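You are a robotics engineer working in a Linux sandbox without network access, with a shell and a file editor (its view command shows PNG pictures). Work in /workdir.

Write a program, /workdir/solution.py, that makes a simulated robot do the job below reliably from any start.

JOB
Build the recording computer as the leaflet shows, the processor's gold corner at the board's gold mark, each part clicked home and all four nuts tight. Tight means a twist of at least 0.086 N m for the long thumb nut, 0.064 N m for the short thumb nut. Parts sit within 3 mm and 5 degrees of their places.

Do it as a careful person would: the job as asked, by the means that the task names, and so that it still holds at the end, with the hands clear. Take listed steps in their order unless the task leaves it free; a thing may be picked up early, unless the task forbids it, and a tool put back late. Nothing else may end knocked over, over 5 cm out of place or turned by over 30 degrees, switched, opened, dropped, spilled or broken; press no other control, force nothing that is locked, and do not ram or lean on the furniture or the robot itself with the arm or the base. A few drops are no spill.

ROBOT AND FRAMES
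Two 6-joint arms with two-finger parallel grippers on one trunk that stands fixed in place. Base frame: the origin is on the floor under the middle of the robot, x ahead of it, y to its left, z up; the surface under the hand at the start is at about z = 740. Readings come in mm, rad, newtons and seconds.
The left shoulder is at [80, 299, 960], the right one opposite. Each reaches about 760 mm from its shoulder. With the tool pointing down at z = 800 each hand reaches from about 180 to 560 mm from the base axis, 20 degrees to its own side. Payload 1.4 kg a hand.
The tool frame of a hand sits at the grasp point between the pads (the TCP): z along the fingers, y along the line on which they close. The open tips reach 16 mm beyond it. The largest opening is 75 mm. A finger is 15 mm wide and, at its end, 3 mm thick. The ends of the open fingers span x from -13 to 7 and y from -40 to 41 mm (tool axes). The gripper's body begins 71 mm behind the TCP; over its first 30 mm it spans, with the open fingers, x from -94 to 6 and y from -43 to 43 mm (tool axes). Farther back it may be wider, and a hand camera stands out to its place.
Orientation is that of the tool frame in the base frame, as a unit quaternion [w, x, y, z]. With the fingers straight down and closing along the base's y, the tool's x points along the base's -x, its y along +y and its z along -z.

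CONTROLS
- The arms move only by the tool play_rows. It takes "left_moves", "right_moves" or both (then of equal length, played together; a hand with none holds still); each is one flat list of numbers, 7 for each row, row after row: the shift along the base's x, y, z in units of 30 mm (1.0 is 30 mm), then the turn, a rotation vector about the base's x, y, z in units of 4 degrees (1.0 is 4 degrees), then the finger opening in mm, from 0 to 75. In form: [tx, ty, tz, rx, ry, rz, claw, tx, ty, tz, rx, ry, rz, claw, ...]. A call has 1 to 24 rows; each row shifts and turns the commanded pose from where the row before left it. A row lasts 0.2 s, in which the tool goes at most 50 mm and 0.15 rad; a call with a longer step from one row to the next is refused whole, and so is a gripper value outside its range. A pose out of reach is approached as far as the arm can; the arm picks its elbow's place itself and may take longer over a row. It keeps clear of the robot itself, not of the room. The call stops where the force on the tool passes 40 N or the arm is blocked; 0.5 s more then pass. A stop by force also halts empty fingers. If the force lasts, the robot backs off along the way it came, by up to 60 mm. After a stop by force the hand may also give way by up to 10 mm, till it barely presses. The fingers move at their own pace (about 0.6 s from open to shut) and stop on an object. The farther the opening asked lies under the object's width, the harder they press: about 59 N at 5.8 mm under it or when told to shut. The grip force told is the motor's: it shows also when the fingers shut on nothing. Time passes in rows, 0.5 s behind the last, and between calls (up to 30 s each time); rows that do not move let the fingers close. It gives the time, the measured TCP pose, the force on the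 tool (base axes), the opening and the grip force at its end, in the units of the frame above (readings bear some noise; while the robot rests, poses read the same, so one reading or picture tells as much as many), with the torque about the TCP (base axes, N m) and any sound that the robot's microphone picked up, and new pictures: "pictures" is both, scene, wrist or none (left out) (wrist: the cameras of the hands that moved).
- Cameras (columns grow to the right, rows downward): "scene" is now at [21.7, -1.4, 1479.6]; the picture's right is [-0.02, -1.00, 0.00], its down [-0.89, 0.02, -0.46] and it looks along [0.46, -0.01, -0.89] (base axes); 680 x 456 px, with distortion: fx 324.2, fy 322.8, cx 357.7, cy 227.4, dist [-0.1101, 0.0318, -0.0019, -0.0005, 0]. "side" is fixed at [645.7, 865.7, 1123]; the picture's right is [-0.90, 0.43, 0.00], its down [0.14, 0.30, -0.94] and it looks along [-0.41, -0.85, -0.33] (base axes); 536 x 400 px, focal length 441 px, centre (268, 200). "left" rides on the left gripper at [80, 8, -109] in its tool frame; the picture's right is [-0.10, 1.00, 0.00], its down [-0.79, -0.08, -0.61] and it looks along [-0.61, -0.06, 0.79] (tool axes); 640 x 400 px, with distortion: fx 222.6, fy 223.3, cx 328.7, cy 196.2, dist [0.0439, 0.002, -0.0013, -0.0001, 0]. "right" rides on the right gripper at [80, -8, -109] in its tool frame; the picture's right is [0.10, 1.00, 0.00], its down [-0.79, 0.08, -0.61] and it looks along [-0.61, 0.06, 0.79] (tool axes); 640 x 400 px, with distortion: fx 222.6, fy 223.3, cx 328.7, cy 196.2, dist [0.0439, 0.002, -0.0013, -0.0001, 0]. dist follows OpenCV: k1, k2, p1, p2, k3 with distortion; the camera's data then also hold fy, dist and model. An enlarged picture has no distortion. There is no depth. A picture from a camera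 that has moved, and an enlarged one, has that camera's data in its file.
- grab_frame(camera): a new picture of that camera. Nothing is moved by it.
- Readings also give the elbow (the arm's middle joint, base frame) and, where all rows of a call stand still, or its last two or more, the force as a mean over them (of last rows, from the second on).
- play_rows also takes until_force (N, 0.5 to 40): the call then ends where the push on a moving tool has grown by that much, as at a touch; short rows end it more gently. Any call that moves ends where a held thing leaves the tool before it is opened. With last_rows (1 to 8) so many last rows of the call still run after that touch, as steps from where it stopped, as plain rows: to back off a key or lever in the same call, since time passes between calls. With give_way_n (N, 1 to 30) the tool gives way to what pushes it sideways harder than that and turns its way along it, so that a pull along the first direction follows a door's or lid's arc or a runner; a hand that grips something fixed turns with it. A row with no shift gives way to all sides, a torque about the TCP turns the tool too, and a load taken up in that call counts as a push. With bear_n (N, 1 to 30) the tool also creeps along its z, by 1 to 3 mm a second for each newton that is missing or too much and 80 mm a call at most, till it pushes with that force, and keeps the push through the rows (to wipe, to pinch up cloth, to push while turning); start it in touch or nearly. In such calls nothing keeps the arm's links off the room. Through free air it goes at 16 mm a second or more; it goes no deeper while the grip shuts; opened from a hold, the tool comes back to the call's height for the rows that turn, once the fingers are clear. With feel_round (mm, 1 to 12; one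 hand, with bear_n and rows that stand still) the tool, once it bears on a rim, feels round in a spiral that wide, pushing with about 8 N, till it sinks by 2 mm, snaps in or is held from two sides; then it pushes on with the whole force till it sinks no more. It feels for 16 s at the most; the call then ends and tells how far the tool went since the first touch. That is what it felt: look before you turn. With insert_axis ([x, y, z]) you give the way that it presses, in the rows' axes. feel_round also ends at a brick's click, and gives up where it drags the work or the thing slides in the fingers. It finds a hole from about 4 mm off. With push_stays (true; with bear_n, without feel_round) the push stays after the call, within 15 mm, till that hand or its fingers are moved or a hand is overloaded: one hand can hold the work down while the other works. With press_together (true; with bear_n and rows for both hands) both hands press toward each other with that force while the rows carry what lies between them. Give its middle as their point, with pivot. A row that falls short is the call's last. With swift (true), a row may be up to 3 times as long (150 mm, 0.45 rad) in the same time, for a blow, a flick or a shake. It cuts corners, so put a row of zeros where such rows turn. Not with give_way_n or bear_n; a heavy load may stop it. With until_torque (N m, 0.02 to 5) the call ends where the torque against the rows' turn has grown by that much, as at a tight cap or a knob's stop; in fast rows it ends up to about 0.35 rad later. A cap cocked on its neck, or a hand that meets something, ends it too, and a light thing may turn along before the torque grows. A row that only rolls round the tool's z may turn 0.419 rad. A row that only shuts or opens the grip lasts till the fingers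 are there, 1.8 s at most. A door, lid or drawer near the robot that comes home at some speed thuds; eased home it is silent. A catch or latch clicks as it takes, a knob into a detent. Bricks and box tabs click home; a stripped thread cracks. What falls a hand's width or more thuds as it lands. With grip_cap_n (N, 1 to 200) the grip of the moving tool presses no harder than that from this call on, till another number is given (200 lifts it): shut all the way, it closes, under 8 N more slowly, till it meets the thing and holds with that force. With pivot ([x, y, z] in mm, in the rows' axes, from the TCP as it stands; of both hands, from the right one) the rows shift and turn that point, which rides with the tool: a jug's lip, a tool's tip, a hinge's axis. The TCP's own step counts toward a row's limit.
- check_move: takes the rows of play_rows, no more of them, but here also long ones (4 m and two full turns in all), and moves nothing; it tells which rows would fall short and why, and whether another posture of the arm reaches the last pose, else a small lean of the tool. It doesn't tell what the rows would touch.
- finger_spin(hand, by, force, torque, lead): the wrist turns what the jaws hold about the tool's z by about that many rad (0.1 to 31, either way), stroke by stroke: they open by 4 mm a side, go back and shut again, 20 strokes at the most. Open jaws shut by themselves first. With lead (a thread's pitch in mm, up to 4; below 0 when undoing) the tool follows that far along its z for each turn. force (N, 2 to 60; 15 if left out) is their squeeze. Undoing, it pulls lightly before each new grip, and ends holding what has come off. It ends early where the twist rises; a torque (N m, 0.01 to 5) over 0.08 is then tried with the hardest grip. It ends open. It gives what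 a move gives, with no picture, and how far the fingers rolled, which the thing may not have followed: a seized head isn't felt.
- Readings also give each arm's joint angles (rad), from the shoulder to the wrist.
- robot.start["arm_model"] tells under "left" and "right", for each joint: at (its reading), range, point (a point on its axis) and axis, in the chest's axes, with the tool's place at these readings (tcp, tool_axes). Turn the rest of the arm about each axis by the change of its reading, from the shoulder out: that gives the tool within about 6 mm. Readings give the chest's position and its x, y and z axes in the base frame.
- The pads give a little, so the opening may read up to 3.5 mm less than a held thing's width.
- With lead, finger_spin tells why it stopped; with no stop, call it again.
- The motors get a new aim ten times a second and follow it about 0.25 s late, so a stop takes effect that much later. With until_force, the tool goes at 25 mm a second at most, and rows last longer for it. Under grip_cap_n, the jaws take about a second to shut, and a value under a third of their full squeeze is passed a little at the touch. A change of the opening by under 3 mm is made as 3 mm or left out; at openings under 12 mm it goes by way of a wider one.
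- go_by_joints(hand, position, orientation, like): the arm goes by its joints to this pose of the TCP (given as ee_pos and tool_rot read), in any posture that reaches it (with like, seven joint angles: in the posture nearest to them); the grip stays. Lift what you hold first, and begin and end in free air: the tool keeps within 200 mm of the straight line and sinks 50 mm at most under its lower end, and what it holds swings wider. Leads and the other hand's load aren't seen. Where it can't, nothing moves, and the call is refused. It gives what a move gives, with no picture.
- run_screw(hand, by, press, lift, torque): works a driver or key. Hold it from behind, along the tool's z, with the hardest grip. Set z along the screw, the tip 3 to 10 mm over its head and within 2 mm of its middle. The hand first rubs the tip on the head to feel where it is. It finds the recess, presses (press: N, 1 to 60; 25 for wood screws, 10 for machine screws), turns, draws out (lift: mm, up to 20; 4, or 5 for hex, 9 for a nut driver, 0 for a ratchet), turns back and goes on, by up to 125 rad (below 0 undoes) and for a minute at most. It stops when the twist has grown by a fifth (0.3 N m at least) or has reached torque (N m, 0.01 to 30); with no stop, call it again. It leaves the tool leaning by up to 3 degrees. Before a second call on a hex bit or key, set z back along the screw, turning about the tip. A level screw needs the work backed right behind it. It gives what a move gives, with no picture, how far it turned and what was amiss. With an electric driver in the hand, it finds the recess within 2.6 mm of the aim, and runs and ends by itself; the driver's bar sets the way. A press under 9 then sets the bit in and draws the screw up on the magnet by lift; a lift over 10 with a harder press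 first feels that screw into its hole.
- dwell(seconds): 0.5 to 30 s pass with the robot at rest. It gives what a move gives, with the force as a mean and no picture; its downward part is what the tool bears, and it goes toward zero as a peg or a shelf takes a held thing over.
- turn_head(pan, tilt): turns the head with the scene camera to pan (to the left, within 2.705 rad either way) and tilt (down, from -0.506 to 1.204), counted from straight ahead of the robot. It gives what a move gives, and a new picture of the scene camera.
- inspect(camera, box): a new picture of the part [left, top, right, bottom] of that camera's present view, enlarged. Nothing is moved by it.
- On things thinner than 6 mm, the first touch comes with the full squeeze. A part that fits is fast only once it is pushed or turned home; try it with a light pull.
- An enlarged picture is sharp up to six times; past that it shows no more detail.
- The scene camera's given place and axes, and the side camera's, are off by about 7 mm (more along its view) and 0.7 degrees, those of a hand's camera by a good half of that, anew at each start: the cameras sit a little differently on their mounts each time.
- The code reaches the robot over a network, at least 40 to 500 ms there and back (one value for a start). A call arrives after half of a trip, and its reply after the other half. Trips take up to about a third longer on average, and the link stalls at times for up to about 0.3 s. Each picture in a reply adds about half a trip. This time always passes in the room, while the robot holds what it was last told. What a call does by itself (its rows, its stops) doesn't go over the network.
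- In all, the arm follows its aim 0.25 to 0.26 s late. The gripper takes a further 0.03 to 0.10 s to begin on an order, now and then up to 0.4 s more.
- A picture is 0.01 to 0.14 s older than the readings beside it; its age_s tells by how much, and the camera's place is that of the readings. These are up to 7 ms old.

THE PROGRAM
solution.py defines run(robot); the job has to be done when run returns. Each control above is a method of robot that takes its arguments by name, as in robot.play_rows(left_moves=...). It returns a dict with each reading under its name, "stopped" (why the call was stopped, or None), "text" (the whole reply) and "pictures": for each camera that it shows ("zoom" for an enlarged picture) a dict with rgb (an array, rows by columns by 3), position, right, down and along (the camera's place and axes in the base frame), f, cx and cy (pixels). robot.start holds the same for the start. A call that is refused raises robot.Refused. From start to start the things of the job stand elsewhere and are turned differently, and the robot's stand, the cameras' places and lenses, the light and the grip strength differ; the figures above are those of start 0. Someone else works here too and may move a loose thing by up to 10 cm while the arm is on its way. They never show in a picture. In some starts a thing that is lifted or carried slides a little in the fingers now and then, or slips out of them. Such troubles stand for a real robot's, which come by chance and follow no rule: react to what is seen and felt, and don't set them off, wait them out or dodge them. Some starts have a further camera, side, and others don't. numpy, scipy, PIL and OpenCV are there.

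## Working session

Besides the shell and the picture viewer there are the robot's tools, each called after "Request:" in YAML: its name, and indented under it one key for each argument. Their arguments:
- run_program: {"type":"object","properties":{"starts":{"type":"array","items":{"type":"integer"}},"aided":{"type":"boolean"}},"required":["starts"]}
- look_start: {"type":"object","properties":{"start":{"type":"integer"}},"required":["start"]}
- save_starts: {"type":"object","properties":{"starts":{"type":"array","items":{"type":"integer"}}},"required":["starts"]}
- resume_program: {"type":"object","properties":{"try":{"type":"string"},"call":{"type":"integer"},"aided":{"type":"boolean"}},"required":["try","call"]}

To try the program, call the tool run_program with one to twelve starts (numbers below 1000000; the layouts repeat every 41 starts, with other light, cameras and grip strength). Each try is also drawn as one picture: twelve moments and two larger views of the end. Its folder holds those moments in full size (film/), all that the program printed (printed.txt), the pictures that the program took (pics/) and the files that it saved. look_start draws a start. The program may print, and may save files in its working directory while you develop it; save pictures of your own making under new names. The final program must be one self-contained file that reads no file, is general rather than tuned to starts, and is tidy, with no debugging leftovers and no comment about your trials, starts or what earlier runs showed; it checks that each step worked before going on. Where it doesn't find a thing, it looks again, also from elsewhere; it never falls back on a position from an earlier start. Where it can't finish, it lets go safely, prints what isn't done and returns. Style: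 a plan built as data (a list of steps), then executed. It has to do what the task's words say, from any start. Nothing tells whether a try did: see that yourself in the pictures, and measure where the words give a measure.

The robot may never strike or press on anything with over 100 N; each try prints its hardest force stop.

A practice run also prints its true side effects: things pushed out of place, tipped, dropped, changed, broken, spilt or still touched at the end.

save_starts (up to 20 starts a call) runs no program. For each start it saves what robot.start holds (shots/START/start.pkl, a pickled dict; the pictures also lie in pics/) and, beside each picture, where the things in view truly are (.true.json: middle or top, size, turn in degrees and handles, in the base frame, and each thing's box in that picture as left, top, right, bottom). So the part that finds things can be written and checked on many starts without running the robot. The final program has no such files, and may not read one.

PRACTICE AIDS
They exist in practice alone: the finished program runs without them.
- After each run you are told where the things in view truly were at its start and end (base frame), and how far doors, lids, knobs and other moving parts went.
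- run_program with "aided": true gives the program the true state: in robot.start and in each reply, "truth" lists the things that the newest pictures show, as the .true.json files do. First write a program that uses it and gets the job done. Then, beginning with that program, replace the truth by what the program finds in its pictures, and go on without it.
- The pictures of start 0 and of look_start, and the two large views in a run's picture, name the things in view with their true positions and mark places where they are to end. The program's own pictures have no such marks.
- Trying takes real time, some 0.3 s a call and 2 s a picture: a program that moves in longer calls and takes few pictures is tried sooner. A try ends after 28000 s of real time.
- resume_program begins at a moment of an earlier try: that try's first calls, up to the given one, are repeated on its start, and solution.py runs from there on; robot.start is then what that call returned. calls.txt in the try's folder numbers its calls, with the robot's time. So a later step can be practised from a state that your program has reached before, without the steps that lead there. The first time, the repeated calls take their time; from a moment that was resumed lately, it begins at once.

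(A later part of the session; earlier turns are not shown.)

```bash
cd /workdir && cat src/c_vision.py
```

```text
from b_models import *


# ---------------------------------------------------------------- pictures

def camera_pose(shot):
    told = axes(*unit(np.array([shot["right"], shot["down"], shot["along"]], float)))
    return at(turn(turn_of(told)), shot["position"])


class Picture:
    """An undistorted picture, the pose of the camera that took it, and the bodies that stood in its way."""

    def __init__(self, rgb, f, centre, pose, screens=()):
        self.rgb = rgb
        self.f = f
        self.centre = np.array(centre, float)
        self.pose = pose
        self.screens = list(screens)
        self.size = np.array(rgb.shape[1::-1])
        self.cache = {}

    def cut(self, points, grain=0.0):
        """The part that shows these points, made no finer than a grain in mm; None if they are out of sight."""
        if apply(inv(self.pose), points)[:, 2].min() < 10:
            return self
        pixels = self.project(points)
        low, high = (np.clip(p, 0, self.size).astype(int) for p in (pixels.min(0), pixels.max(0)))
        if (high - low).min() < 12:
            return None
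        rgb = self.rgb[low[1]:high[1], low[0]:high[0]]
        scale = min(1.0, self.grain(points).mean() / max(grain, 1e-6))
        if scale < 1:
            rgb = cv2.resize(rgb, None, fx=scale, fy=scale, interpolation=cv2.INTER_AREA)
        return Picture(rgb, self.f * scale, (self.centre - low + 0.5) * scale - 0.5, self.pose, self.screens)

    def from_above(self, xs, ys, z, cell):
        """The picture as it would be with the camera turned straight down, showing a rectangle at height z."""
        size = int((xs[1] - xs[0]) / cell), int((ys[1] - ys[0]) / cell)
        part = self.cut(np.array(list(itertools.product(xs, ys, [z]))), 0.7 * cell)
        if part is None:
            return None
        grid = shift(xs[0], ys[1], z) @ np.diag([cell, -cell, 1, 1])
        laid, valid = part.plan_view(grid, size)
        centre = (self.eye[0] - xs[0]) / cell, (ys[1] - self.eye[1]) / cell
        view = Picture(laid, (self.eye[2] - z) / cell, centre, axes(X, -Y, -Z, self.eye), self.screens)
        view.grid, view.valid = grid, cv2.erode(valid, np.ones((5, 5)))
        return view

    def free_of(self, bodies, margin=0):
        """A mask of the pixels where none of the bodies shows."""
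        mask = np.zeros(self.size[::-1], np.uint8)
        for shape, T in bodies:
            for corners in shape.corners:
                points = apply(T, corners)
                if apply(inv(self.pose), points)[:, 2].min() > 5:
                    cv2.fillConvexPoly(mask, cv2.convexHull(self.project(points).astype(np.int32)), 1)
        return 1 - cv2.dilate(mask, np.ones((2 * margin + 1,) * 2))

    @property
    def eye(self):
        return self.pose[:3, 3]

    def project(self, points):
        p = apply(inv(self.pose), points)
        return self.f * p[..., :2] / np.maximum(p[..., 2:], 1.0) + self.centre

    def rays(self, pixels):
        p = (np.asarray(pixels, float) - self.centre) / self.f
        return np.concatenate([p, np.ones_like(p[..., :1])], -1) @ self.pose[:3, :3].T

    def on_level(self, pixels, z):
        way = self.rays(pixels)
        return self.eye + way * (z - self.eye[2]) / way[..., 2:]

    def inside(self, pixels, border=3):
        return ((pixels > border) & (pixels < self.size - 1 - border)).all(-1)

    def grain(self, points):
        """Millimetres per pixel at these points."""
        return np.maximum(apply(inv(self.pose), points)[..., 2], 1.0) / self.f

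    def slopes(self, points):
        """How the pixels of points move as the points move: n x 2 x 3."""
        p = apply(inv(self.pose), points)
        R = self.pose[:3, :3].T
        return (R[None, :2] - (p[:, :2] / p[:, 2:])[:, :, None] * R[None, 2:]) * (self.f / p[:, 2])[:, None, None]

    def smooth(self, sigma=0.7):
        if sigma not in self.cache:
            self.cache[sigma] = cv2.GaussianBlur(self.rgb.astype(np.float32), (0, 0), sigma)
        return self.cache[sigma]

    def plan_view(self, grid, size, image=None):
        """The picture laid on a plane; grid takes (column, row, 0) to the world. Also gives where it is valid."""
        K = np.array([[self.f, 0, self.centre[0]], [0, self.f, self.centre[1]], [0, 0, 1]])
        H = K @ (inv(self.pose) @ grid)[:3, [0, 1, 3]]
        laid = cv2.warpPerspective(self.rgb if image is None else image, H, size, borderMode=cv2.BORDER_REPLICATE,
                                   flags=cv2.INTER_LINEAR | cv2.WARP_INVERSE_MAP)
        full = np.pad(np.ones(self.size[::-1] - 4, np.uint8), 2)
        valid = cv2.warpPerspective(full, H, size, flags=cv2.INTER_NEAREST | cv2.WARP_INVERSE_MAP)
        ahead = H[2, 0] * np.arange(size[0]) + H[2, 1] * np.arange(size[1])[:, None] + H[2, 2] > 1
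        return laid, valid & ahead


def mosaic(tiles):
    """One picture from overlapping enlargements by the same camera."""
    f = np.median([tile.f for tile in tiles])
    spans = np.array([(np.array([[0, 0], tile.size]) - tile.centre) * f / tile.f for tile in tiles])
    low = spans.min((0, 1))
    whole = np.zeros(tuple((spans.max((0, 1)) - low)[::-1].astype(int) + 2) + (3,), np.uint8)
    filled = np.zeros(whole.shape[:2], np.uint8)
    for tile, span in zip(tiles, spans):
        (left, top), (right, bottom) = (span - low).astype(int) + [[2], [-2]]
        scale = f / tile.f
        A = np.c_[scale * np.eye(2), -scale * tile.centre - low - (left, top)]
        laid = cv2.warpAffine(tile.rgb, A, (right - left, bottom - top), flags=cv2.INTER_CUBIC)
        depth = cv2.distanceTransform(np.pad(np.ones(laid.shape[:2], np.uint8), 1), cv2.DIST_L1, 3)[1:-1, 1:-1]
        area = slice(top, bottom), slice(left, right)
        whole[area] = cv2.blendLinear(laid, whole[area], depth, filled[area].astype(np.float32))
        filled[area] = np.maximum(filled[area], np.minimum(depth, 255))
    return Picture(whole, f, -low, tiles[0].pose)


def sample(image, pixels):
    shape = pixels.shape[:-1]
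    pixels = pixels.reshape(-1, 2).astype(np.float32)
    count = len(pixels)
    pixels = np.pad(pixels, ((0, 256 - count % 256), (0, 0))).reshape(-1, 256, 2)
    values = cv2.remap(image, pixels, None, cv2.INTER_LINEAR, borderMode=cv2.BORDER_REPLICATE)
    return values.reshape((-1,) + image.shape[2:])[:count].reshape(shape + image.shape[2:])


def rigid_slopes(points, pivot):
    """How points move with a small turn about a pivot and a small shift: n x 3 x 6."""
    arms = points - pivot
    return np.concatenate([np.stack([np.cross(a, arms) for a in (X, Y, Z)], -1),
                           np.broadcast_to(np.eye(3), (len(points), 3, 3))], -1)


def spread(degrees, mm):
    """Information matrix of a pose that is known this well in each axis."""
    return np.diag(np.r_[rad(np.ones(3) * degrees), np.ones(3) * mm] ** -2.0)


def spread_in(frame, pose, degrees, mm):
    """Information matrix of a pose that is known this well about the axes and at the origin of a frame."""
    R = frame[:3, :3].T
    A = np.vstack([np.c_[R, 0 * R], R @ rigid_slopes(frame[None, :3, 3], pose[:3, 3])[0]])
    return A.T @ spread(degrees, mm) @ A


# ---------------------------------------------------------------- texture charts, by which a camera finds its pose

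def texture(rgb, sigma):
    grey = np.log(rgb.astype(np.float32).mean(2) + 12)
    fine = cv2.GaussianBlur(grey, (0, 0), sigma) - cv2.GaussianBlur(grey, (0, 0), 3.5 * sigma)
    return fine / np.sqrt(cv2.GaussianBlur(fine * fine, (0, 0), 6 * sigma) + 1e-5)


class Chart:
    """The texture of a flat surface, laid out from pictures of known pose."""

    def __init__(self, pictures, frame, xs, ys, z, cell, patch):
        self.frame = frame
        self.cell = cell
        self.half = int(patch / cell / 2)
        self.grid = shift(xs[0], ys[0], z) @ np.diag([cell, cell, 1, 1])
        self.size = int((xs[1] - xs[0]) / cell), int((ys[1] - ys[0]) / cell)
        total = np.zeros(self.size[::-1] + (4,), np.float32)
        for picture in pictures:
            laid, valid = picture.plan_view(frame @ self.grid, self.size)
            weight = cv2.distanceTransform(np.pad(valid, 1), cv2.DIST_L2, 3)[1:-1, 1:-1, None] ** 2
            total += np.dstack([laid, valid]) * weight
        self.rgb = total[..., :3] / (total[..., 3:] + 1e-6)
        self.valid = (total[..., 3] > 0).astype(np.uint8)
        self.texture = texture(self.rgb, 1.2)

    def forget(self, picture, bodies):
        """Blanks what the bodies covered in a picture."""
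        free = picture.free_of(bodies, 2)
        self.valid &= picture.plan_view(self.frame @ self.grid, self.size, free)[0]

    def points(self, cells):
        cells = np.asarray(cells, float)
        return apply(self.frame @ self.grid, np.concatenate([cells, 0 * cells[..., :1]], -1))

    def cells(self, points):
        return apply(np.linalg.inv(self.frame @ self.grid), points)[..., :2]

    def patches(self, picture, bodies, most):
        """Middles of patches of the chart that the picture should show freely and sharply."""
        h = self.half
        cells = np.mgrid[h:self.size[0] - h:h, h:self.size[1] - h:h].reshape(2, -1).T
        cells = cells[cv2.blur(self.valid.astype(np.float32), (2 * h + 1, 2 * h + 1))[cells[:, 1], cells[:, 0]] > 0.9]
        middles = self.points(cells)
        sight = middles - picture.eye
        coarse = picture.grain(middles) * norm(sight, axis=1) / np.maximum(-sight[:, 2], 1)
        cells = cells[picture.inside(picture.project(middles)) & (coarse < 4.0 * self.cell)]
        probes = self.points(cells[:, None] + 0.8 * h * np.array(list(itertools.product((-1, 0, 1), repeat=2))))
        free = picture.inside(picture.project(probes), 0).all(1)
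        cells, probes = cells[free], probes[free]
        covered = hidden(bodies + picture.screens, picture.eye, probes.reshape(-1, 3) + 0.3 * Z).reshape(-1, 9)
        cells = cells[covered.sum(1) <= 1]
        return cells[np.random.default_rng(0).permutation(len(cells))[:most]]

    def matches(self, picture, cells, reach):
        """For each patch that is found: its point, its pixel and the weights of its two directions."""
        h, r = self.half, int(reach / self.cell) + 2
        if not len(cells):
            return []
        low = cells.min(0) - h - r - 8
        size = tuple(int(v) for v in cells.max(0) + h + r + 9 - low)
        finest = np.percentile(picture.grain(self.points(cells)), 30)
        source = picture.smooth(round(max(0.3, 0.4 * self.cell / finest), 1))
        seen = texture(picture.plan_view(self.frame @ self.grid @ shift(*low), size, source)[0], 1.2)
        found = []
        for cell in cells:
            (x, y), (u, v) = cell, cell - low
            score = cv2.matchTemplate(seen[v - h - r:v + h + r + 1, u - h - r:u + h + r + 1],
                                      self.texture[y - h:y + h + 1, x - h:x + h + 1], cv2.TM_CCOEFF_NORMED)
            _, best, _, (i, j) = cv2.minMaxLoc(score)
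            if best < 0.5 or min(i, j) == 0 or max(i, j) == 2 * r:
                continue
            s = score[j - 1:j + 2, i - 1:i + 2]
            twist = (s[0, 2] + s[2, 0] - s[0, 0] - s[2, 2]) / 4
            bend = np.array([[2 * best - s[1, 0] - s[1, 2], twist], [twist, 2 * best - s[0, 1] - s[2, 1]]])
            firm, ways = np.linalg.eigh(bend)
            firm = np.maximum(firm, 1e-3)
            offset = ways @ (ways.T @ [s[1, 2] - s[1, 0], s[2, 1] - s[0, 1]] / 2 / firm)
            place = self.points(cell + [i - r, j - r] + np.clip(offset, -1, 1))
            weights = (ways * np.sqrt(firm / (1.05 - best))).T @ self.frame[:2, :2].T / self.cell
            found.append((self.points(cell), picture.project(place), 3.0 * weights))
        return found


def locate(picture, charts, bodies, reach, degrees, mm):
    """Corrects the picture's pose by the charts. Gives the number of agreeing patches and the pose's covariance."""
    guess, prior = picture.pose, spread(degrees, mm)
    agreeing, information = 0, prior
    while True:
        found = [m for chart in charts for m in chart.matches(picture, chart.patches(picture, bodies, 160), reach)]
        if len(found) < 6:
            picture.pose = guess
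            return 0, np.linalg.inv(prior)
        points, pixels, weights = (np.array(column) for column in zip(*found))

        def misfit():
            seen = picture.on_level(pixels, points[:, 2:])
            way = (seen - picture.eye) / (seen - picture.eye)[:, 2:]
            J = rigid_slopes(seen, picture.eye)
            return np.einsum("nij,nj->ni", weights, (points - seen)[:, :2]), weights @ (J - way[:, :, None] * J[:, 2:])[:, :2]

        if reach > 4:
            miss, J = misfit()
            picks = np.random.default_rng(0).integers(len(points), size=(400, 4))
            A, b = J[picks].reshape(-1, 8, 6), miss[picks].reshape(-1, 8, 1)
            steps = np.linalg.solve(A.transpose(0, 2, 1) @ A + prior, A.transpose(0, 2, 1) @ b)[..., 0]
            votes = np.exp(-((miss - np.einsum("nij,kj->kni", J, steps)) ** 2).sum(2) / 30).sum(1)
            picture.pose = nudged(picture.pose, steps[votes.argmax()])
        for scale in (5, 3, 2, 1.5, 1.5, 1.5):
            miss, J = misfit()
            trust = 1 / (1 + (miss ** 2).sum(1) / scale ** 2) ** 2
            information = np.einsum("n,nij,nik->jk", trust, J, J) + prior
            pull = np.einsum("n,nij,ni->j", trust, J, miss) + prior @ step_to(picture.pose, guess)
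            picture.pose = nudged(picture.pose, np.linalg.solve(information, pull))
        agreeing = int((trust > 0.25).sum())
        if reach <= 3:
            return agreeing, np.linalg.inv(information)
        reach = 3 if reach <= 12 else 8


# ---------------------------------------------------------------- fitting shapes to the edges in pictures

def contrast(change, level):
    """Strength of a change of colour; a change of hue counts more than one of light."""
    change = change / (level + 20)
    light = change.mean(-1, keepdims=True)
    return np.sqrt(light[..., 0] ** 2 + 4 * ((change - light) ** 2).sum(-1))


def visible_edges(picture, shape, pose, bodies):
    """Indices into the shape's outline, points, directions and weights of the edges that the picture should show."""
    rows = shape.outline(apply(inv(pose), picture.eye))
    points, tangents = apply(pose, rows[:, :3]), rows[:, 3:6] @ pose[:3, :3].T
    keep = np.flatnonzero(picture.inside(picture.project(points))
                          & (abs((tangents * unit(points - picture.eye)).sum(1)) < 0.95))
    keep = keep[~hidden([(shape, pose)], picture.eye, points[keep])]
    keep = keep[~hidden(bodies, picture.eye, points[keep])]
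    keep = keep[~hidden(picture.screens, picture.eye, points[keep], 0.5)]
    return keep, points[keep], tangents[keep], rows[keep, 7]


def edge_offsets(picture, points, tangents, reach):
    """For each edge point: the way across it, how far off (mm) the likeliest edge in the picture lies, how clear it is."""
    grain = picture.grain(points)
    slopes = picture.slopes(points)
    along = unit(np.einsum("nij,nj->ni", slopes, tangents))
    across = along[:, ::-1] * [-1, 1]
    span = np.clip(reach / grain, 2.0, 40.0)
    steps = np.linspace(-1, 1, 25 if span.max() < 10 else 61)
    gap = (span * (steps[1] - steps[0]))[:, None]
    pixels = picture.project(points)[:, None] + across[:, None] * (span[:, None] * steps)[..., None]
    image = picture.smooth()
    before, after = (sum(sample(image, pixels + (0.7 * s * across + t * along)[:, None]) for t in (-2, 0, 2)) / 3
                     for s in (-1, 1))
    strength = contrast(after - before, (before + after).mean(1, keepdims=True) / 2)
    left, middle, right = strength[:, :-2], strength[:, 1:-1], strength[:, 2:]
    clear = middle ** 2 / (middle ** 2 + 0.07 ** 2) * ((middle >= left) & (middle >= right))
    best = (clear * middle ** 0.3 * np.exp(-1.2 * steps[1:-1] ** 2)).argmax(1)[:, None]
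    left, middle, right, clear = (np.take_along_axis(a, best, 1) for a in (left, middle, right, clear))
    fine = np.clip((right - left) / (2 * np.maximum(2 * middle - left - right, 1e-6)), -1, 1)
    offsets = (span[:, None] * steps[best + 1] + fine * gap)[:, 0]
    return np.einsum("ni,nij->nj", across, slopes) * grain[:, None], offsets * grain, clear[:, 0]


def fit(shape, pose, pictures, bodies, prior, reaches=(3, 1.5, 0.8), guess=None):
    """Moves a shape onto its edges. Gives the pose, the share of its edges that were found, and the information."""
    guess = pose if guess is None else guess
    share, information = 0.0, prior
    for reach in reaches:
        seen = [(p, *visible_edges(p, shape, pose, bodies)[1:]) for p in pictures]
        seen = [(p, apply(inv(pose), points), tangents, weights) for p, points, tangents, weights in seen if len(points) > 3]
        if not seen:
            return pose, 0.0, prior
        for _ in range(3):
            columns = []
            for picture, local, tangents, weights in seen:
                points = apply(pose, local)
                ways, offsets, clear = edge_offsets(picture, points, tangents, reach)
                J = np.einsum("ni,nij->nj", ways, rigid_slopes(points, pose[:3, 3]))
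                columns.append((J, offsets, clear, weights, picture.grain(points) + 0.15))
            J, offsets, clear, weights, grain = (np.concatenate(c) for c in zip(*columns))
            step = np.zeros(6)
            for scale in (0.8, 0.5, 0.3, 0.3):
                scale = np.maximum(scale * reach, 0.7 * grain)
                trust = weights * clear / (1 + ((offsets - J @ step) / scale) ** 2) ** 2 / (grain + 0.3 * scale) ** 2
                information = J.T @ (J * trust[:, None]) + prior
                step = np.linalg.solve(information, J.T @ (trust * offsets) + prior @ step_to(pose, guess))
            pose = nudged(pose, step)
            share = (weights * clear * np.exp(-((offsets - J @ step) / (1.3 * grain)) ** 2)).sum() / weights.sum()
    return pose, share, information


# ---------------------------------------------------------------- searching for shapes

HUES = {"red": (-8, 26, 0.35), "orange": (-53, 15, 0.5), "gold": (-82, 16, 0.5), "green": (186, 28, 0.17),
        "blue": (130, 26, 0.38), "purple": (67, 25, 0.35)}


def chroma(rgb):
    light = np.log(rgb.astype(np.float32) + 4)
    return light[..., ::2] - light[..., 1:2]


def likeness(rgb, wood, colour):
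    """From 0 to 1: how much each pixel has a colour, given the chroma of the wood as this camera sees it."""
    a, b = np.moveaxis(chroma(rgb) - np.float32(wood), -1, 0)
    if colour == "grey":
        return np.clip((0.77 * b - 0.64 * a - 0.07) / 0.1, 0, 1) * np.clip((0.3 - np.hypot(a + 0.2, b - 0.25)) / 0.08, 0, 1)
    hue, width, least = HUES[colour]
    off = abs((np.degrees(np.arctan2(b - 0.14, a + 0.12)) - hue + 180) % 360 - 180)
    return np.clip((width - off) / 5 + 0.5, 0, 1) * np.clip((np.hypot(a + 0.12, b - 0.14) - least) / 0.1, 0, 1)


def edge_field(picture, blur):
    """At each pixel, how clearly an edge runs nearby, as a vector at twice the edge's angle."""
    image = picture.smooth(0.8)
    level = image.mean(2, keepdims=True) + 20
    changes = [cv2.Sobel(image, -1, dx, 1 - dx) / level / 4 for dx in (1, 0)]
    gx, gy = (np.dstack([g.mean(2), 2 * (g - g.mean(2, keepdims=True))]) for g in changes)
    xx, yy, xy = (gx * gx).sum(2), (gy * gy).sum(2), (gx * gy).sum(2)
    field = np.dstack([yy - xx, -2 * xy]) / (xx + yy + 0.13 ** 2)[..., None]
    field = cv2.GaussianBlur(field, (0, 0), blur) * max(1.0, 1.1 * blur)
    return field / np.maximum(norm(field, axis=2, keepdims=True), 1)


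def hunt(picture, wood, shape, poses, radius, cell, interest):
    """Slides the shape, in each of the poses, over the table by up to a radius. Gives (score, pose), best first.

    interest tells for a view how much each pixel counts.
    """
    middle, size = shape.ball()
    x, y, z = apply(poses[0], middle)
    half = int(size * norm(picture.eye - (x, y, z)) / (picture.eye[2] - z) / cell) + 3
    reach = (half + 0.5) * cell + radius
    view = picture.from_above(pm(reach, x), pm(reach, y), z, cell)
    if view is None:
        return []
    layers = np.dstack([edge_field(view, 1.0)] + [likeness(view.smooth(), wood, colour) for colour in shape.spots])
    layers = (layers * interest(view)[..., None]).astype(np.float32)
    corner = view.project([x, y, z]) - half
    found = []
    for pose in poses:
        stamp = np.zeros((2 * half + 1, 2 * half + 1, layers.shape[2]), np.float32)

        def mark(points, layer, values):
            u, v = np.clip(np.round(view.project(points) - corner), 0, 2 * half).astype(int).T
            np.add.at(stamp, (v, u, layer), values)

        eye = apply(inv(pose), view.eye)
        rows = shape.outline(eye)
        rows = rows[~shape.hides(eye, rows[:, :3])]
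        points = apply(pose, rows[:, :3])
        along = unit(view.project(points + rows[:, 3:6] @ pose[:3, :3].T) - view.project(points))
        weights = rows[:, 6] / rows[:, 6].sum()
        mark(points, 0, weights * (along[:, 0] ** 2 - along[:, 1] ** 2))
        mark(points, 1, weights * 2 * along[:, 0] * along[:, 1])
        for layer, spots in enumerate(shape.spots.values(), 2):
            spots = spots[~shape.hides(eye, spots)]
            mark(apply(pose, spots), layer, 0.5 / len(shape.spots) / max(len(spots), 1))
        _, score, _, place = cv2.minMaxLoc(cv2.matchTemplate(layers, stamp, cv2.TM_CCORR))
        found.append((score, shift(*(place - corner) * [cell, -cell]) @ pose))
    return sorted(found, key=lambda entry: -entry[0])


def recognise(pictures, shape, pose, bodies, prior):
    """Tries many poses that the prior allows and fits the likeliest. Gives the best and the share of its edges found."""
    steps = np.random.default_rng(0).normal(size=(4000, 6)) @ np.linalg.cholesky(np.linalg.inv(prior)).T
    turns = Rotation.from_rotvec(steps[:, :3]).as_matrix().transpose(0, 2, 1)
    scores, tracks = np.zeros(len(steps)), []
    for picture in pictures:
        _, points, tangents, weights = visible_edges(picture, shape, pose, bodies)
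        if len(points) < 8:
            continue
        along = unit(np.einsum("nij,nj->ni", picture.slopes(points), tangents))
        stamp = np.c_[along[:, 0] ** 2 - along[:, 1] ** 2, 2 * along[:, 0] * along[:, 1]] * weights[:, None]
        skip = 1 + len(points) // 160
        grain = picture.grain(points).mean()
        field = edge_field(picture, round(max(0.5 / grain, 1.0), 1))
        pixels = np.concatenate([picture.project((points[::skip] - pose[:3, 3]) @ turns[k] + pose[:3, 3] + steps[k, None, 3:])
                                 .astype(np.float32) for k in np.split(np.arange(len(steps)), 8)])
        scores += skip * (sample(field, pixels) * stamp[::skip]).sum((1, 2))
        tracks.append(pixels[:, ::4] * np.float32(grain))
    if not tracks:
        return pose, 0.0
    tries, tracks = [], np.concatenate(tracks, 1)
    for _ in range(4):
        best = scores.argmax()
        tries.append(fit(shape, nudged(pose, steps[best]), pictures, bodies, prior, (1.6, 0.8), pose)[:2])
        scores[abs(tracks - tracks[best]).max((1, 2)) < 1.5] = -np.inf
    return max(tries, key=lambda entry: entry[1] - 0.004 * step_to(pose, entry[0]) @ prior @ step_to(pose, entry[0]))


def colour_share(picture, wood, shape, pose, bodies):
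    """How well the picture shows the shape's colours where they should be."""
    shares = []
    for colour, spots in shape.spots.items():
        points = apply(pose, spots)
        points = points[picture.inside(picture.project(points))]
        points = points[~hidden([(shape, pose)] + bodies + picture.screens, picture.eye, points)]
        if len(points) > 2:
            shares.append(likeness(sample(picture.smooth(), picture.project(points)), wood, colour).mean())
    return np.mean(shares) if shares else 0.5
```

```bash
cd /workdir && cat src/d_finding.py src/devlog.py
```

```text
from c_vision import *

AREA = (130, 780), (-660, 720)
SEARCH_ORDER = [SOUND, MEMORY, CHIP_COOLER, FAN, GRAPHICS, HEAT_SINK, PROCESSOR, DRIVE, SHORT_NUT, LONG_NUT]
FLOORS = [kind.shape for kind in (FRAME, MEMORY_RACK, CARD_RACK, STAND, PIN_BOARD)]
NEIGHBOURS = {(MEMORY, MEMORY): [(-32, 0, 20), (32, 0, 20)], (DRIVE, DRIVE): [(35, 0, 50), (-35, 0, 50)],
              (PROCESSOR, DRIVE): [(52, 0, 29), (87, 0, 29)]}


# ---------------------------------------------------------------- finding things in the head's picture

@dataclass(eq=False)
class Thing:
    kind: Kind
    pose: np.ndarray
    rest: Rest
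    score: float = 0.0
    eye: np.ndarray = None      # from where it was last seen
    seat: np.ndarray = None     # its pose in the frame, once it is built in

    @property
    def body(self):
        return self.kind.shape, self.pose

    @property
    def middle(self):
        return apply(self.pose, self.kind.shape.ball()[0])

    @property
    def spot(self):
        """The place just over the table under it."""
        return np.r_[self.middle[:2], TABLE + 10]

    def surround(self, margin, pose=None):
        """Corners of a box round it."""
        points = apply(self.pose if pose is None else pose, self.kind.shape.wire)
        return np.array(list(itertools.product(*zip(points.min(0) - margin, points.max(0) + margin))))

    def settled(self):
        """Its pose, put exactly into its rest."""
        T = about(self.middle, swing(self.pose[:3, :3] @ self.rest.down, -Z)) @ self.pose
        return shift(z=TABLE + self.rest.height - apply(T, self.kind.shape.wire)[:, 2].min()) @ T

    def slack(self, degrees, mm):
        """How firmly it is taken to stay in its rest, and within so much of its place on the table."""
        level = np.r_[self.pose[:3, :3] @ self.rest.level / rad(0.2), 0, 0, 0]
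        return spread([self.rest.degrees, self.rest.degrees, degrees], [mm, mm, self.rest.mm]) + np.outer(level, level)


def best_of(things, least=0.0):
    return max((thing for thing in things if thing and thing.score > least), key=lambda thing: thing.score, default=None)


class Finder:
    """Finds things of known kinds in one picture of the table. Ghosts are bodies that a close look showed not to be there."""

    def __init__(self, picture, bodies, ghosts=()):
        self.picture = picture
        self.bodies = list(bodies)
        self.ghosts = list(ghosts)
        self.view = picture.from_above(*AREA, TABLE, 2.0)
        bare = (self.view.valid * self.view.free_of(self.bodies + picture.screens))[60:-60, 60:260] > 0
        self.wood = np.median(chroma(self.view.rgb[60:-60, 60:260][bare if bare.any() else ~bare]), 0)
        field = edge_field(self.view, 0.5)
        self.corners = cv2.GaussianBlur(norm(field, axis=2), (0, 0), 3) - norm(cv2.GaussianBlur(field, (0, 0), 3), axis=2)

    def interest(self, view, margin=0):
        """How much each pixel of a view counts in the search; what is known already does not."""
        return view.valid * view.free_of(self.bodies + view.screens, margin)

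    def peaks(self, evidence, blur, gap, least, count):
        """Places on the table where the evidence peaks."""
        evidence = cv2.GaussianBlur((evidence * self.interest(self.view, 2)).astype(np.float32), (0, 0), blur / 2)
        places = []
        while len(places) < count and evidence.max() > least:
            place = cv2.minMaxLoc(evidence)[3]
            cv2.circle(evidence, place, int(gap / 2), 0, -1)
            places.append(self.view.on_level(np.array(place), TABLE))
        return places

    def seeds(self, kind):
        """Where to look for a kind: first by its colour, then wherever there are corners."""
        size = kind.shape.ball()[1]
        places = []
        if kind.colour:
            evidence = likeness(self.view.smooth(), self.wood, kind.colour) * (self.corners if kind.colour == "grey" else 1)
            places = self.peaks(evidence, 0.3 * size, 0.9 * size, 0.01, 4)
        return places + self.peaks(self.corners, max(3.0, 0.15 * size), 0.9 * size, 0.04, 3 if places else 12)

    def refine(self, thing, reach):
        """Fits a thing to the picture and scores it."""
        shape, guess = thing.kind.shape, thing.settled()
        for grain, reaches in ((reach / 3.5, (reach, reach / 2)), (0, (1.6, 0.9))):
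            part = self.picture.cut(thing.surround(2 * reach), grain)
            if part is None:
                return thing
            thing.pose, share, _ = fit(shape, thing.pose, [part], self.bodies, thing.slack(20, 10), reaches, guess)
        colour = colour_share(part, self.wood, shape, thing.pose, self.bodies)
        telling = thing.kind.colour or (thing.kind is LONG_NUT and abs(thing.rest.down[2]) < 0.9)
        haunted = sum(other is shape and norm(thing.middle - apply(T, shape.ball()[0])) < 14 for other, T in self.ghosts)
        thing.score = share * (0.5 + 0.5 * colour if telling else 1.0) - 0.04 * thing.rest.rare - 0.15 * haunted
        return thing

    def near(self, kind, seed, radius, rests, fineness=28, count=8):
        """The best match of a kind within a radius of a place on the table; so many likely ones are fitted."""
        middle, size = kind.shape.ball()
        cell = float(np.clip(size / fineness, 1.0, 4.0))
        tries = []
        for rest in rests:
            folds = (kind.folds or 1000) if abs(rest.down[2]) > 0.995 else 1
            yaws = np.linspace(0, 2 * PI / folds, int(np.ceil(2.6 * size / cell / folds)), endpoint=False)
            poses = [kind.resting(rest, yaw) for yaw in yaws]
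            x, y, _ = self.view.on_level(self.view.project(seed), apply(poses[0], middle)[2])
            found = hunt(self.picture, self.wood, kind.shape, [shift(x, y) @ T for T in poses], radius, cell, self.interest)
            others = [entry for entry in found if apart(entry[1], found[0][1])[1] > 40]
            tries += [(share * score, Thing(kind, pose, rest, eye=self.picture.eye))
                      for share, (score, pose) in zip((1, 0.85), found[:1] + others[:1])]
        tries.sort(key=lambda entry: -entry[0])
        things = [self.refine(thing, 2.2 * cell) for score, thing in tries[:count] if score > 0.55 * tries[0][0]]
        taken = [apply(T, middle) for shape, T in self.bodies if shape is kind.shape]
        return best_of(thing for thing in things if all(norm(thing.middle - place) > 14 for place in taken))

    def find(self, kind, hints=(), radius=None, least=0.46):
        """The best match of a kind, or None; it looks at the hinted places first. It counts as known from then on."""
        seeds = list(hints) + ([] if radius else self.seeds(kind))
        best = None
        for rare, seed in itertools.product((False, True), seeds):
            rests = [rest for rest in kind.rests if rest.rare == rare]
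            best = best_of([best, self.near(kind, seed, radius or 0.5 * kind.shape.ball()[1] + 14, rests)], least)
            if best and best.score > (0.58 if kind.colour or radius else 0.7):
                break
        if best:
            self.bodies.append(best.body)
        return best

    def brink(self):
        """The table's near edge, taken to lie in the trunk's shadow unless a long line shows beyond that."""
        field, free = edge_field(self.view, 1.0)[..., 0], self.interest(self.view, 4).astype(np.float32)
        poses = [flat(x, 0, yaw) for x in np.arange(160, 300, 2.0) for yaw in rad(np.arange(-9, 9, 0.3))]
        pixels = self.view.project(np.array([apply(T, np.outer(np.arange(-550, 551, 10), Y)) for T in poses]))
        scores = sample(-field * free, pixels).sum(1) / np.maximum(sample(free, pixels).sum(1), 40)
        LOG("  brink %.2f" % scores.max(), poses[scores.argmax()][0, 3])
        thing = Thing(BRINK, poses[scores.argmax()] if scores.max() > 0.3 else flat(120, 0, 0), BRINK.rests[0])
        self.bodies.append(thing.body)
        return thing

    def confirms(self, thing, others):
        """Whether a thing still lies among the others as it did."""
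        finder = copy.copy(self)
        finder.bodies = self.bodies + [other.body for other in others if other is not thing]
        seen = finder.refine(Thing(thing.kind, thing.pose, thing.rest), 2.5)
        return seen.score > 0.44 and abs(self.picture.project(seen.surround(0)) - self.picture.project(thing.surround(0))).max() < 9

    def behind(self, point):
        """The place on the table that the camera sees behind a point."""
        return self.view.on_level(self.view.project(point), TABLE)

    def parts(self, wanted, least=0.46):
        """Looks for one part of each kind listed, first where such parts may stand in a row."""
        found = []
        for kind in sorted(wanted, key=SEARCH_ORDER.index):
            hints = [apply(thing.pose, place) for thing in found for place in NEIGHBOURS.get((thing.kind, kind), ())]
            hints = [self.behind(point) for point in hints if all(norm(point - t.middle) > 15 for t in found)]
            thing = self.find(kind, hints, least=least)
            found += [thing] if thing else []
        return found

    def furniture(self, frame, parts, former=()):
        """The racks, from the parts that stand in them or else from the picture, and the pin board."""
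        found = []
        x, y, _ = frame.middle
        for kind, owners, seed in ((MEMORY_RACK, {MEMORY: (0, 0, 0)}, (x + 100, y + 300)),
                                   (STAND, {PROCESSOR: (35, 0, 0)}, (x + 120, y - 350)),
                                   (CARD_RACK, {GRAPHICS: (97, -30, 0), SOUND: (97, 30, 0)}, (x - 100, y + 330)),
                                   (PIN_BOARD, {}, (x - 130, y - 330))):
            standing = [thing for thing in parts if thing.kind in owners and thing.rest is thing.kind.rests[0]]
            thing = next((thing for thing in former if thing.kind is kind), None)
            if standing and not (thing and self.refine(thing, 2).score > 0.25):
                place = np.mean([apply(thing.pose, owners[thing.kind]) for thing in standing], 0)
                thing = Thing(kind, flat(*place[:2], yaw_of(standing[0].pose)), kind.rests[0])
            elif not standing:
                thing = self.find(kind, [thing.middle if thing else np.r_[seed, TABLE]], 120 if thing else 190, 0.25) or thing
            found += [thing] if thing else []
        return found


class StrayFinder(Finder):
    """Finds a part that has fallen or has been moved: it may lie on the frame or a rack, or lean on something.

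    Given an earlier view from the same place, it heeds only what has changed since.
    """

    def __init__(self, picture, bodies, ghosts, earlier=None):
        super().__init__(picture, bodies, ghosts)
        self.changed = np.ones(self.view.valid.shape, np.float32)
        if earlier:
            now, then = self.view.smooth(), earlier.smooth()
            then = then * np.median((now + 1) / (then + 1), (0, 1))
            change = contrast(now - then, (now + then).mean(2, keepdims=True) / 2)
            self.changed = cv2.dilate(np.clip((change - 0.07) / 0.08, 0, 1).astype(np.float32), np.ones((5, 5)))

    def interest(self, view, margin=0):
        parts = [body for body in self.bodies if body[0] not in FLOORS]
        changed = self.view.plan_view(view.grid, tuple(view.size), self.changed)[0]
        return changed * view.valid * view.free_of(parts + view.screens, margin)

    def evidence(self, kind):
        colours = [likeness(self.view.smooth(), self.wood, colour) for colour in kind.shape.spots]
        return np.max(colours[:1] if kind in (MEMORY, FAN) else colours, 0)

    def lodge(self, thing):
        """Brings a thing nearer to the camera till it is clear of all else, and gives the gap that is left."""
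        way = (self.picture.eye - thing.middle) / (self.picture.eye - thing.middle)[2]
        for height in range(0, 100, 3):
            gap = clearance([(thing.kind.shape, shift(*way * height) @ thing.pose)], self.bodies, 12)
            if gap > -2.5 or thing.rest.height:
                break
        if height:
            thing.pose, thing.rest = shift(*way * height) @ thing.pose, Rest(thing.rest.down, height, 12, 5, True)
        return gap

    def refine(self, thing, reach):
        gap = self.lodge(thing)
        super().refine(thing, reach)
        if thing.rest.mm > 4:
            thing.rest = Rest(-thing.pose[2, :3], apply(thing.pose, thing.kind.shape.wire)[:, 2].min() - TABLE, 6, 5, True)
            thing.score -= 0.1 * (gap > 10)
        covered = 1 - self.view.free_of([thing.body], 1)
        around = cv2.dilate(covered, np.ones((25, 25))) * self.evidence(thing.kind) * self.interest(self.view)
        explained = ((around * covered).sum() + 1) / (around.sum() + 1)
        thing.score *= (0.7 + 0.3 * explained) * (0.5 + 0.5 * (self.changed * covered).sum() / (covered.sum() + 1))
        return thing

    def stray(self, kind, hint=None, reach=np.inf):
        """The best match of a kind, within a reach of the hinted place and the nearer to it the better; or None."""
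        size = kind.shape.ball()[1]
        away = 0 if hint is None else norm(self.view.on_level(np.mgrid[:self.view.size[0], :self.view.size[1]].T, TABLE)
                                           - self.behind(hint), axis=2)
        evidence = self.evidence(kind) * (0.3 + np.clip(self.corners / 0.15, 0, 0.7)) * (away < reach) / (1 + (away / 200) ** 2)
        seeds = self.peaks(evidence, 0.3 * size, 0.9 * size, 0.008, 6)
        plain = [self.near(kind, seed, 0.5 * size + 14, kind.rests) for seed in seeds]
        order = np.argsort([0.03 * k - (thing.score if thing else 0) for k, thing in enumerate(plain)])
        best = best_of(plain)
        for k in order[:3]:
            best = best_of([best, self.near(kind, seeds[k], 0.5 * size + 14, kind.leanings, 18, 12)])
            if best and best.score > 0.55:
                break
        LOG("  stray", kind.name, [round(t.score, 2) for t in plain if t], best and (round(best.score, 2), best.middle, best.rest.down, best.rest.height))
        if best and best.score > 0.4:
            self.bodies.append(best.body)
            return best
"""dev only: logging hooks, stripped by the build"""
import os,sys,time,numpy as np
sys.path.insert(0,'/workdir/dev')
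inrun='/runs/' in os.getcwd()
state={'n':0,'rig':None,'truth':{}}
def LOG(*a):
    if inrun:
        r=state['rig']; np.set_printoptions(precision=1,suppress=True,linewidth=200)
        a=[str(x).replace('np.float64','') for x in a if x is not None and not (isinstance(x,str) and not x)]
        with open('log.txt','a') as f: f.write(' '.join(a+(['@%d/%.0f cpu%.0f'%(r.robot.n,r.readings['time'],time.process_time())] if r and not a[0].startswith('  ') else []))+'\n')
def ST(A,B):
    from a_geometry import step_to
    s=step_to(A,B); return '[%.1f %.1f %.1f|%.1f %.1f %.1f]'%tuple(np.r_[np.degrees(s[:3]),s[3:]])
def SHOT(picture,bodies,name):
    if inrun and picture is not None:
        import hook,cv2
        r=state['rig']; state['n']+=1
        cv2.imwrite('o%04d_%d%s.jpg'%(r.robot.n,state['n']%10,name),hook.draw(picture,bodies)[...,::-1],[cv2.IMWRITE_JPEG_QUALITY,85])
def MARK(job,name):
    if inrun:
        import hook; hook.checkpoint(job,state['rig']); LOG('=====',name); state['step']=name
def RESUME(robot,make,plan):
    import hook
    spy=hook.Spy(robot); got=hook.restore(spy)
    worker,left=(got[0],[plan[k] for k in got[1]]) if got else (make(spy),list(plan))
    state['rig']=worker.rig
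    return worker,left
def PLAYED(arm,rows,reply):
    if inrun:
        with open('plays.txt','a') as f: f.write('%d %.0f %s r%d %s F%s w%.1f\n'%(arm.rig.robot.n,arm.rig.readings['time'],arm.hand[0],rows,ST(arm.command,arm.reading),np.round(arm.read('force')).astype(int).tolist(),arm.width))
def DUMP(name,*objects):
    if inrun:
        import hook,cv2,copy
        def small(o):
            if hasattr(o,'rgb') and hasattr(o,'screens'):
                o=copy.copy(o); o.cache={}; o.rgb=cv2.imencode('.png',o.rgb)[1]
            return o
        hook.dump([small(o) for o in objects],'d%04d_%s.pkl'%(state['rig'].robot.n,name))
DROPS={'p':0.0,'done':set()}
def DROP(arm,commands):
    """dev: lets a part fall on its first carry, by chance"""
    import random
    if not inrun or not arm.held or id(arm.held) in DROPS['done'] or len(commands)<12: return False
    DROPS['done'].add(id(arm.held)); key=state.get('step')
    rnd=random.Random(os.getcwd()+str(key))
    if key in DROPS['done'] or rnd.random()>DROPS['p']: DROPS['done'].add(key); return False
    DROPS['done'].add(key); k=rnd.randint(3,min(14,len(commands)*6//10))
    arm.play(commands[:k]); LOG('DROP',arm.held.kind.name,k,arm.held.middle); arm.play(commands[k:k+1],min(arm.width+14,75)); arm.play([arm.command],75); arm.grip(0)
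    return True
def OVERTIME(rig): return rig.readings['time']>state.get('limit',3600)
__all__=['LOG','ST','SHOT','MARK','RESUME','PLAYED','DUMP','DROP','OVERTIME']
```

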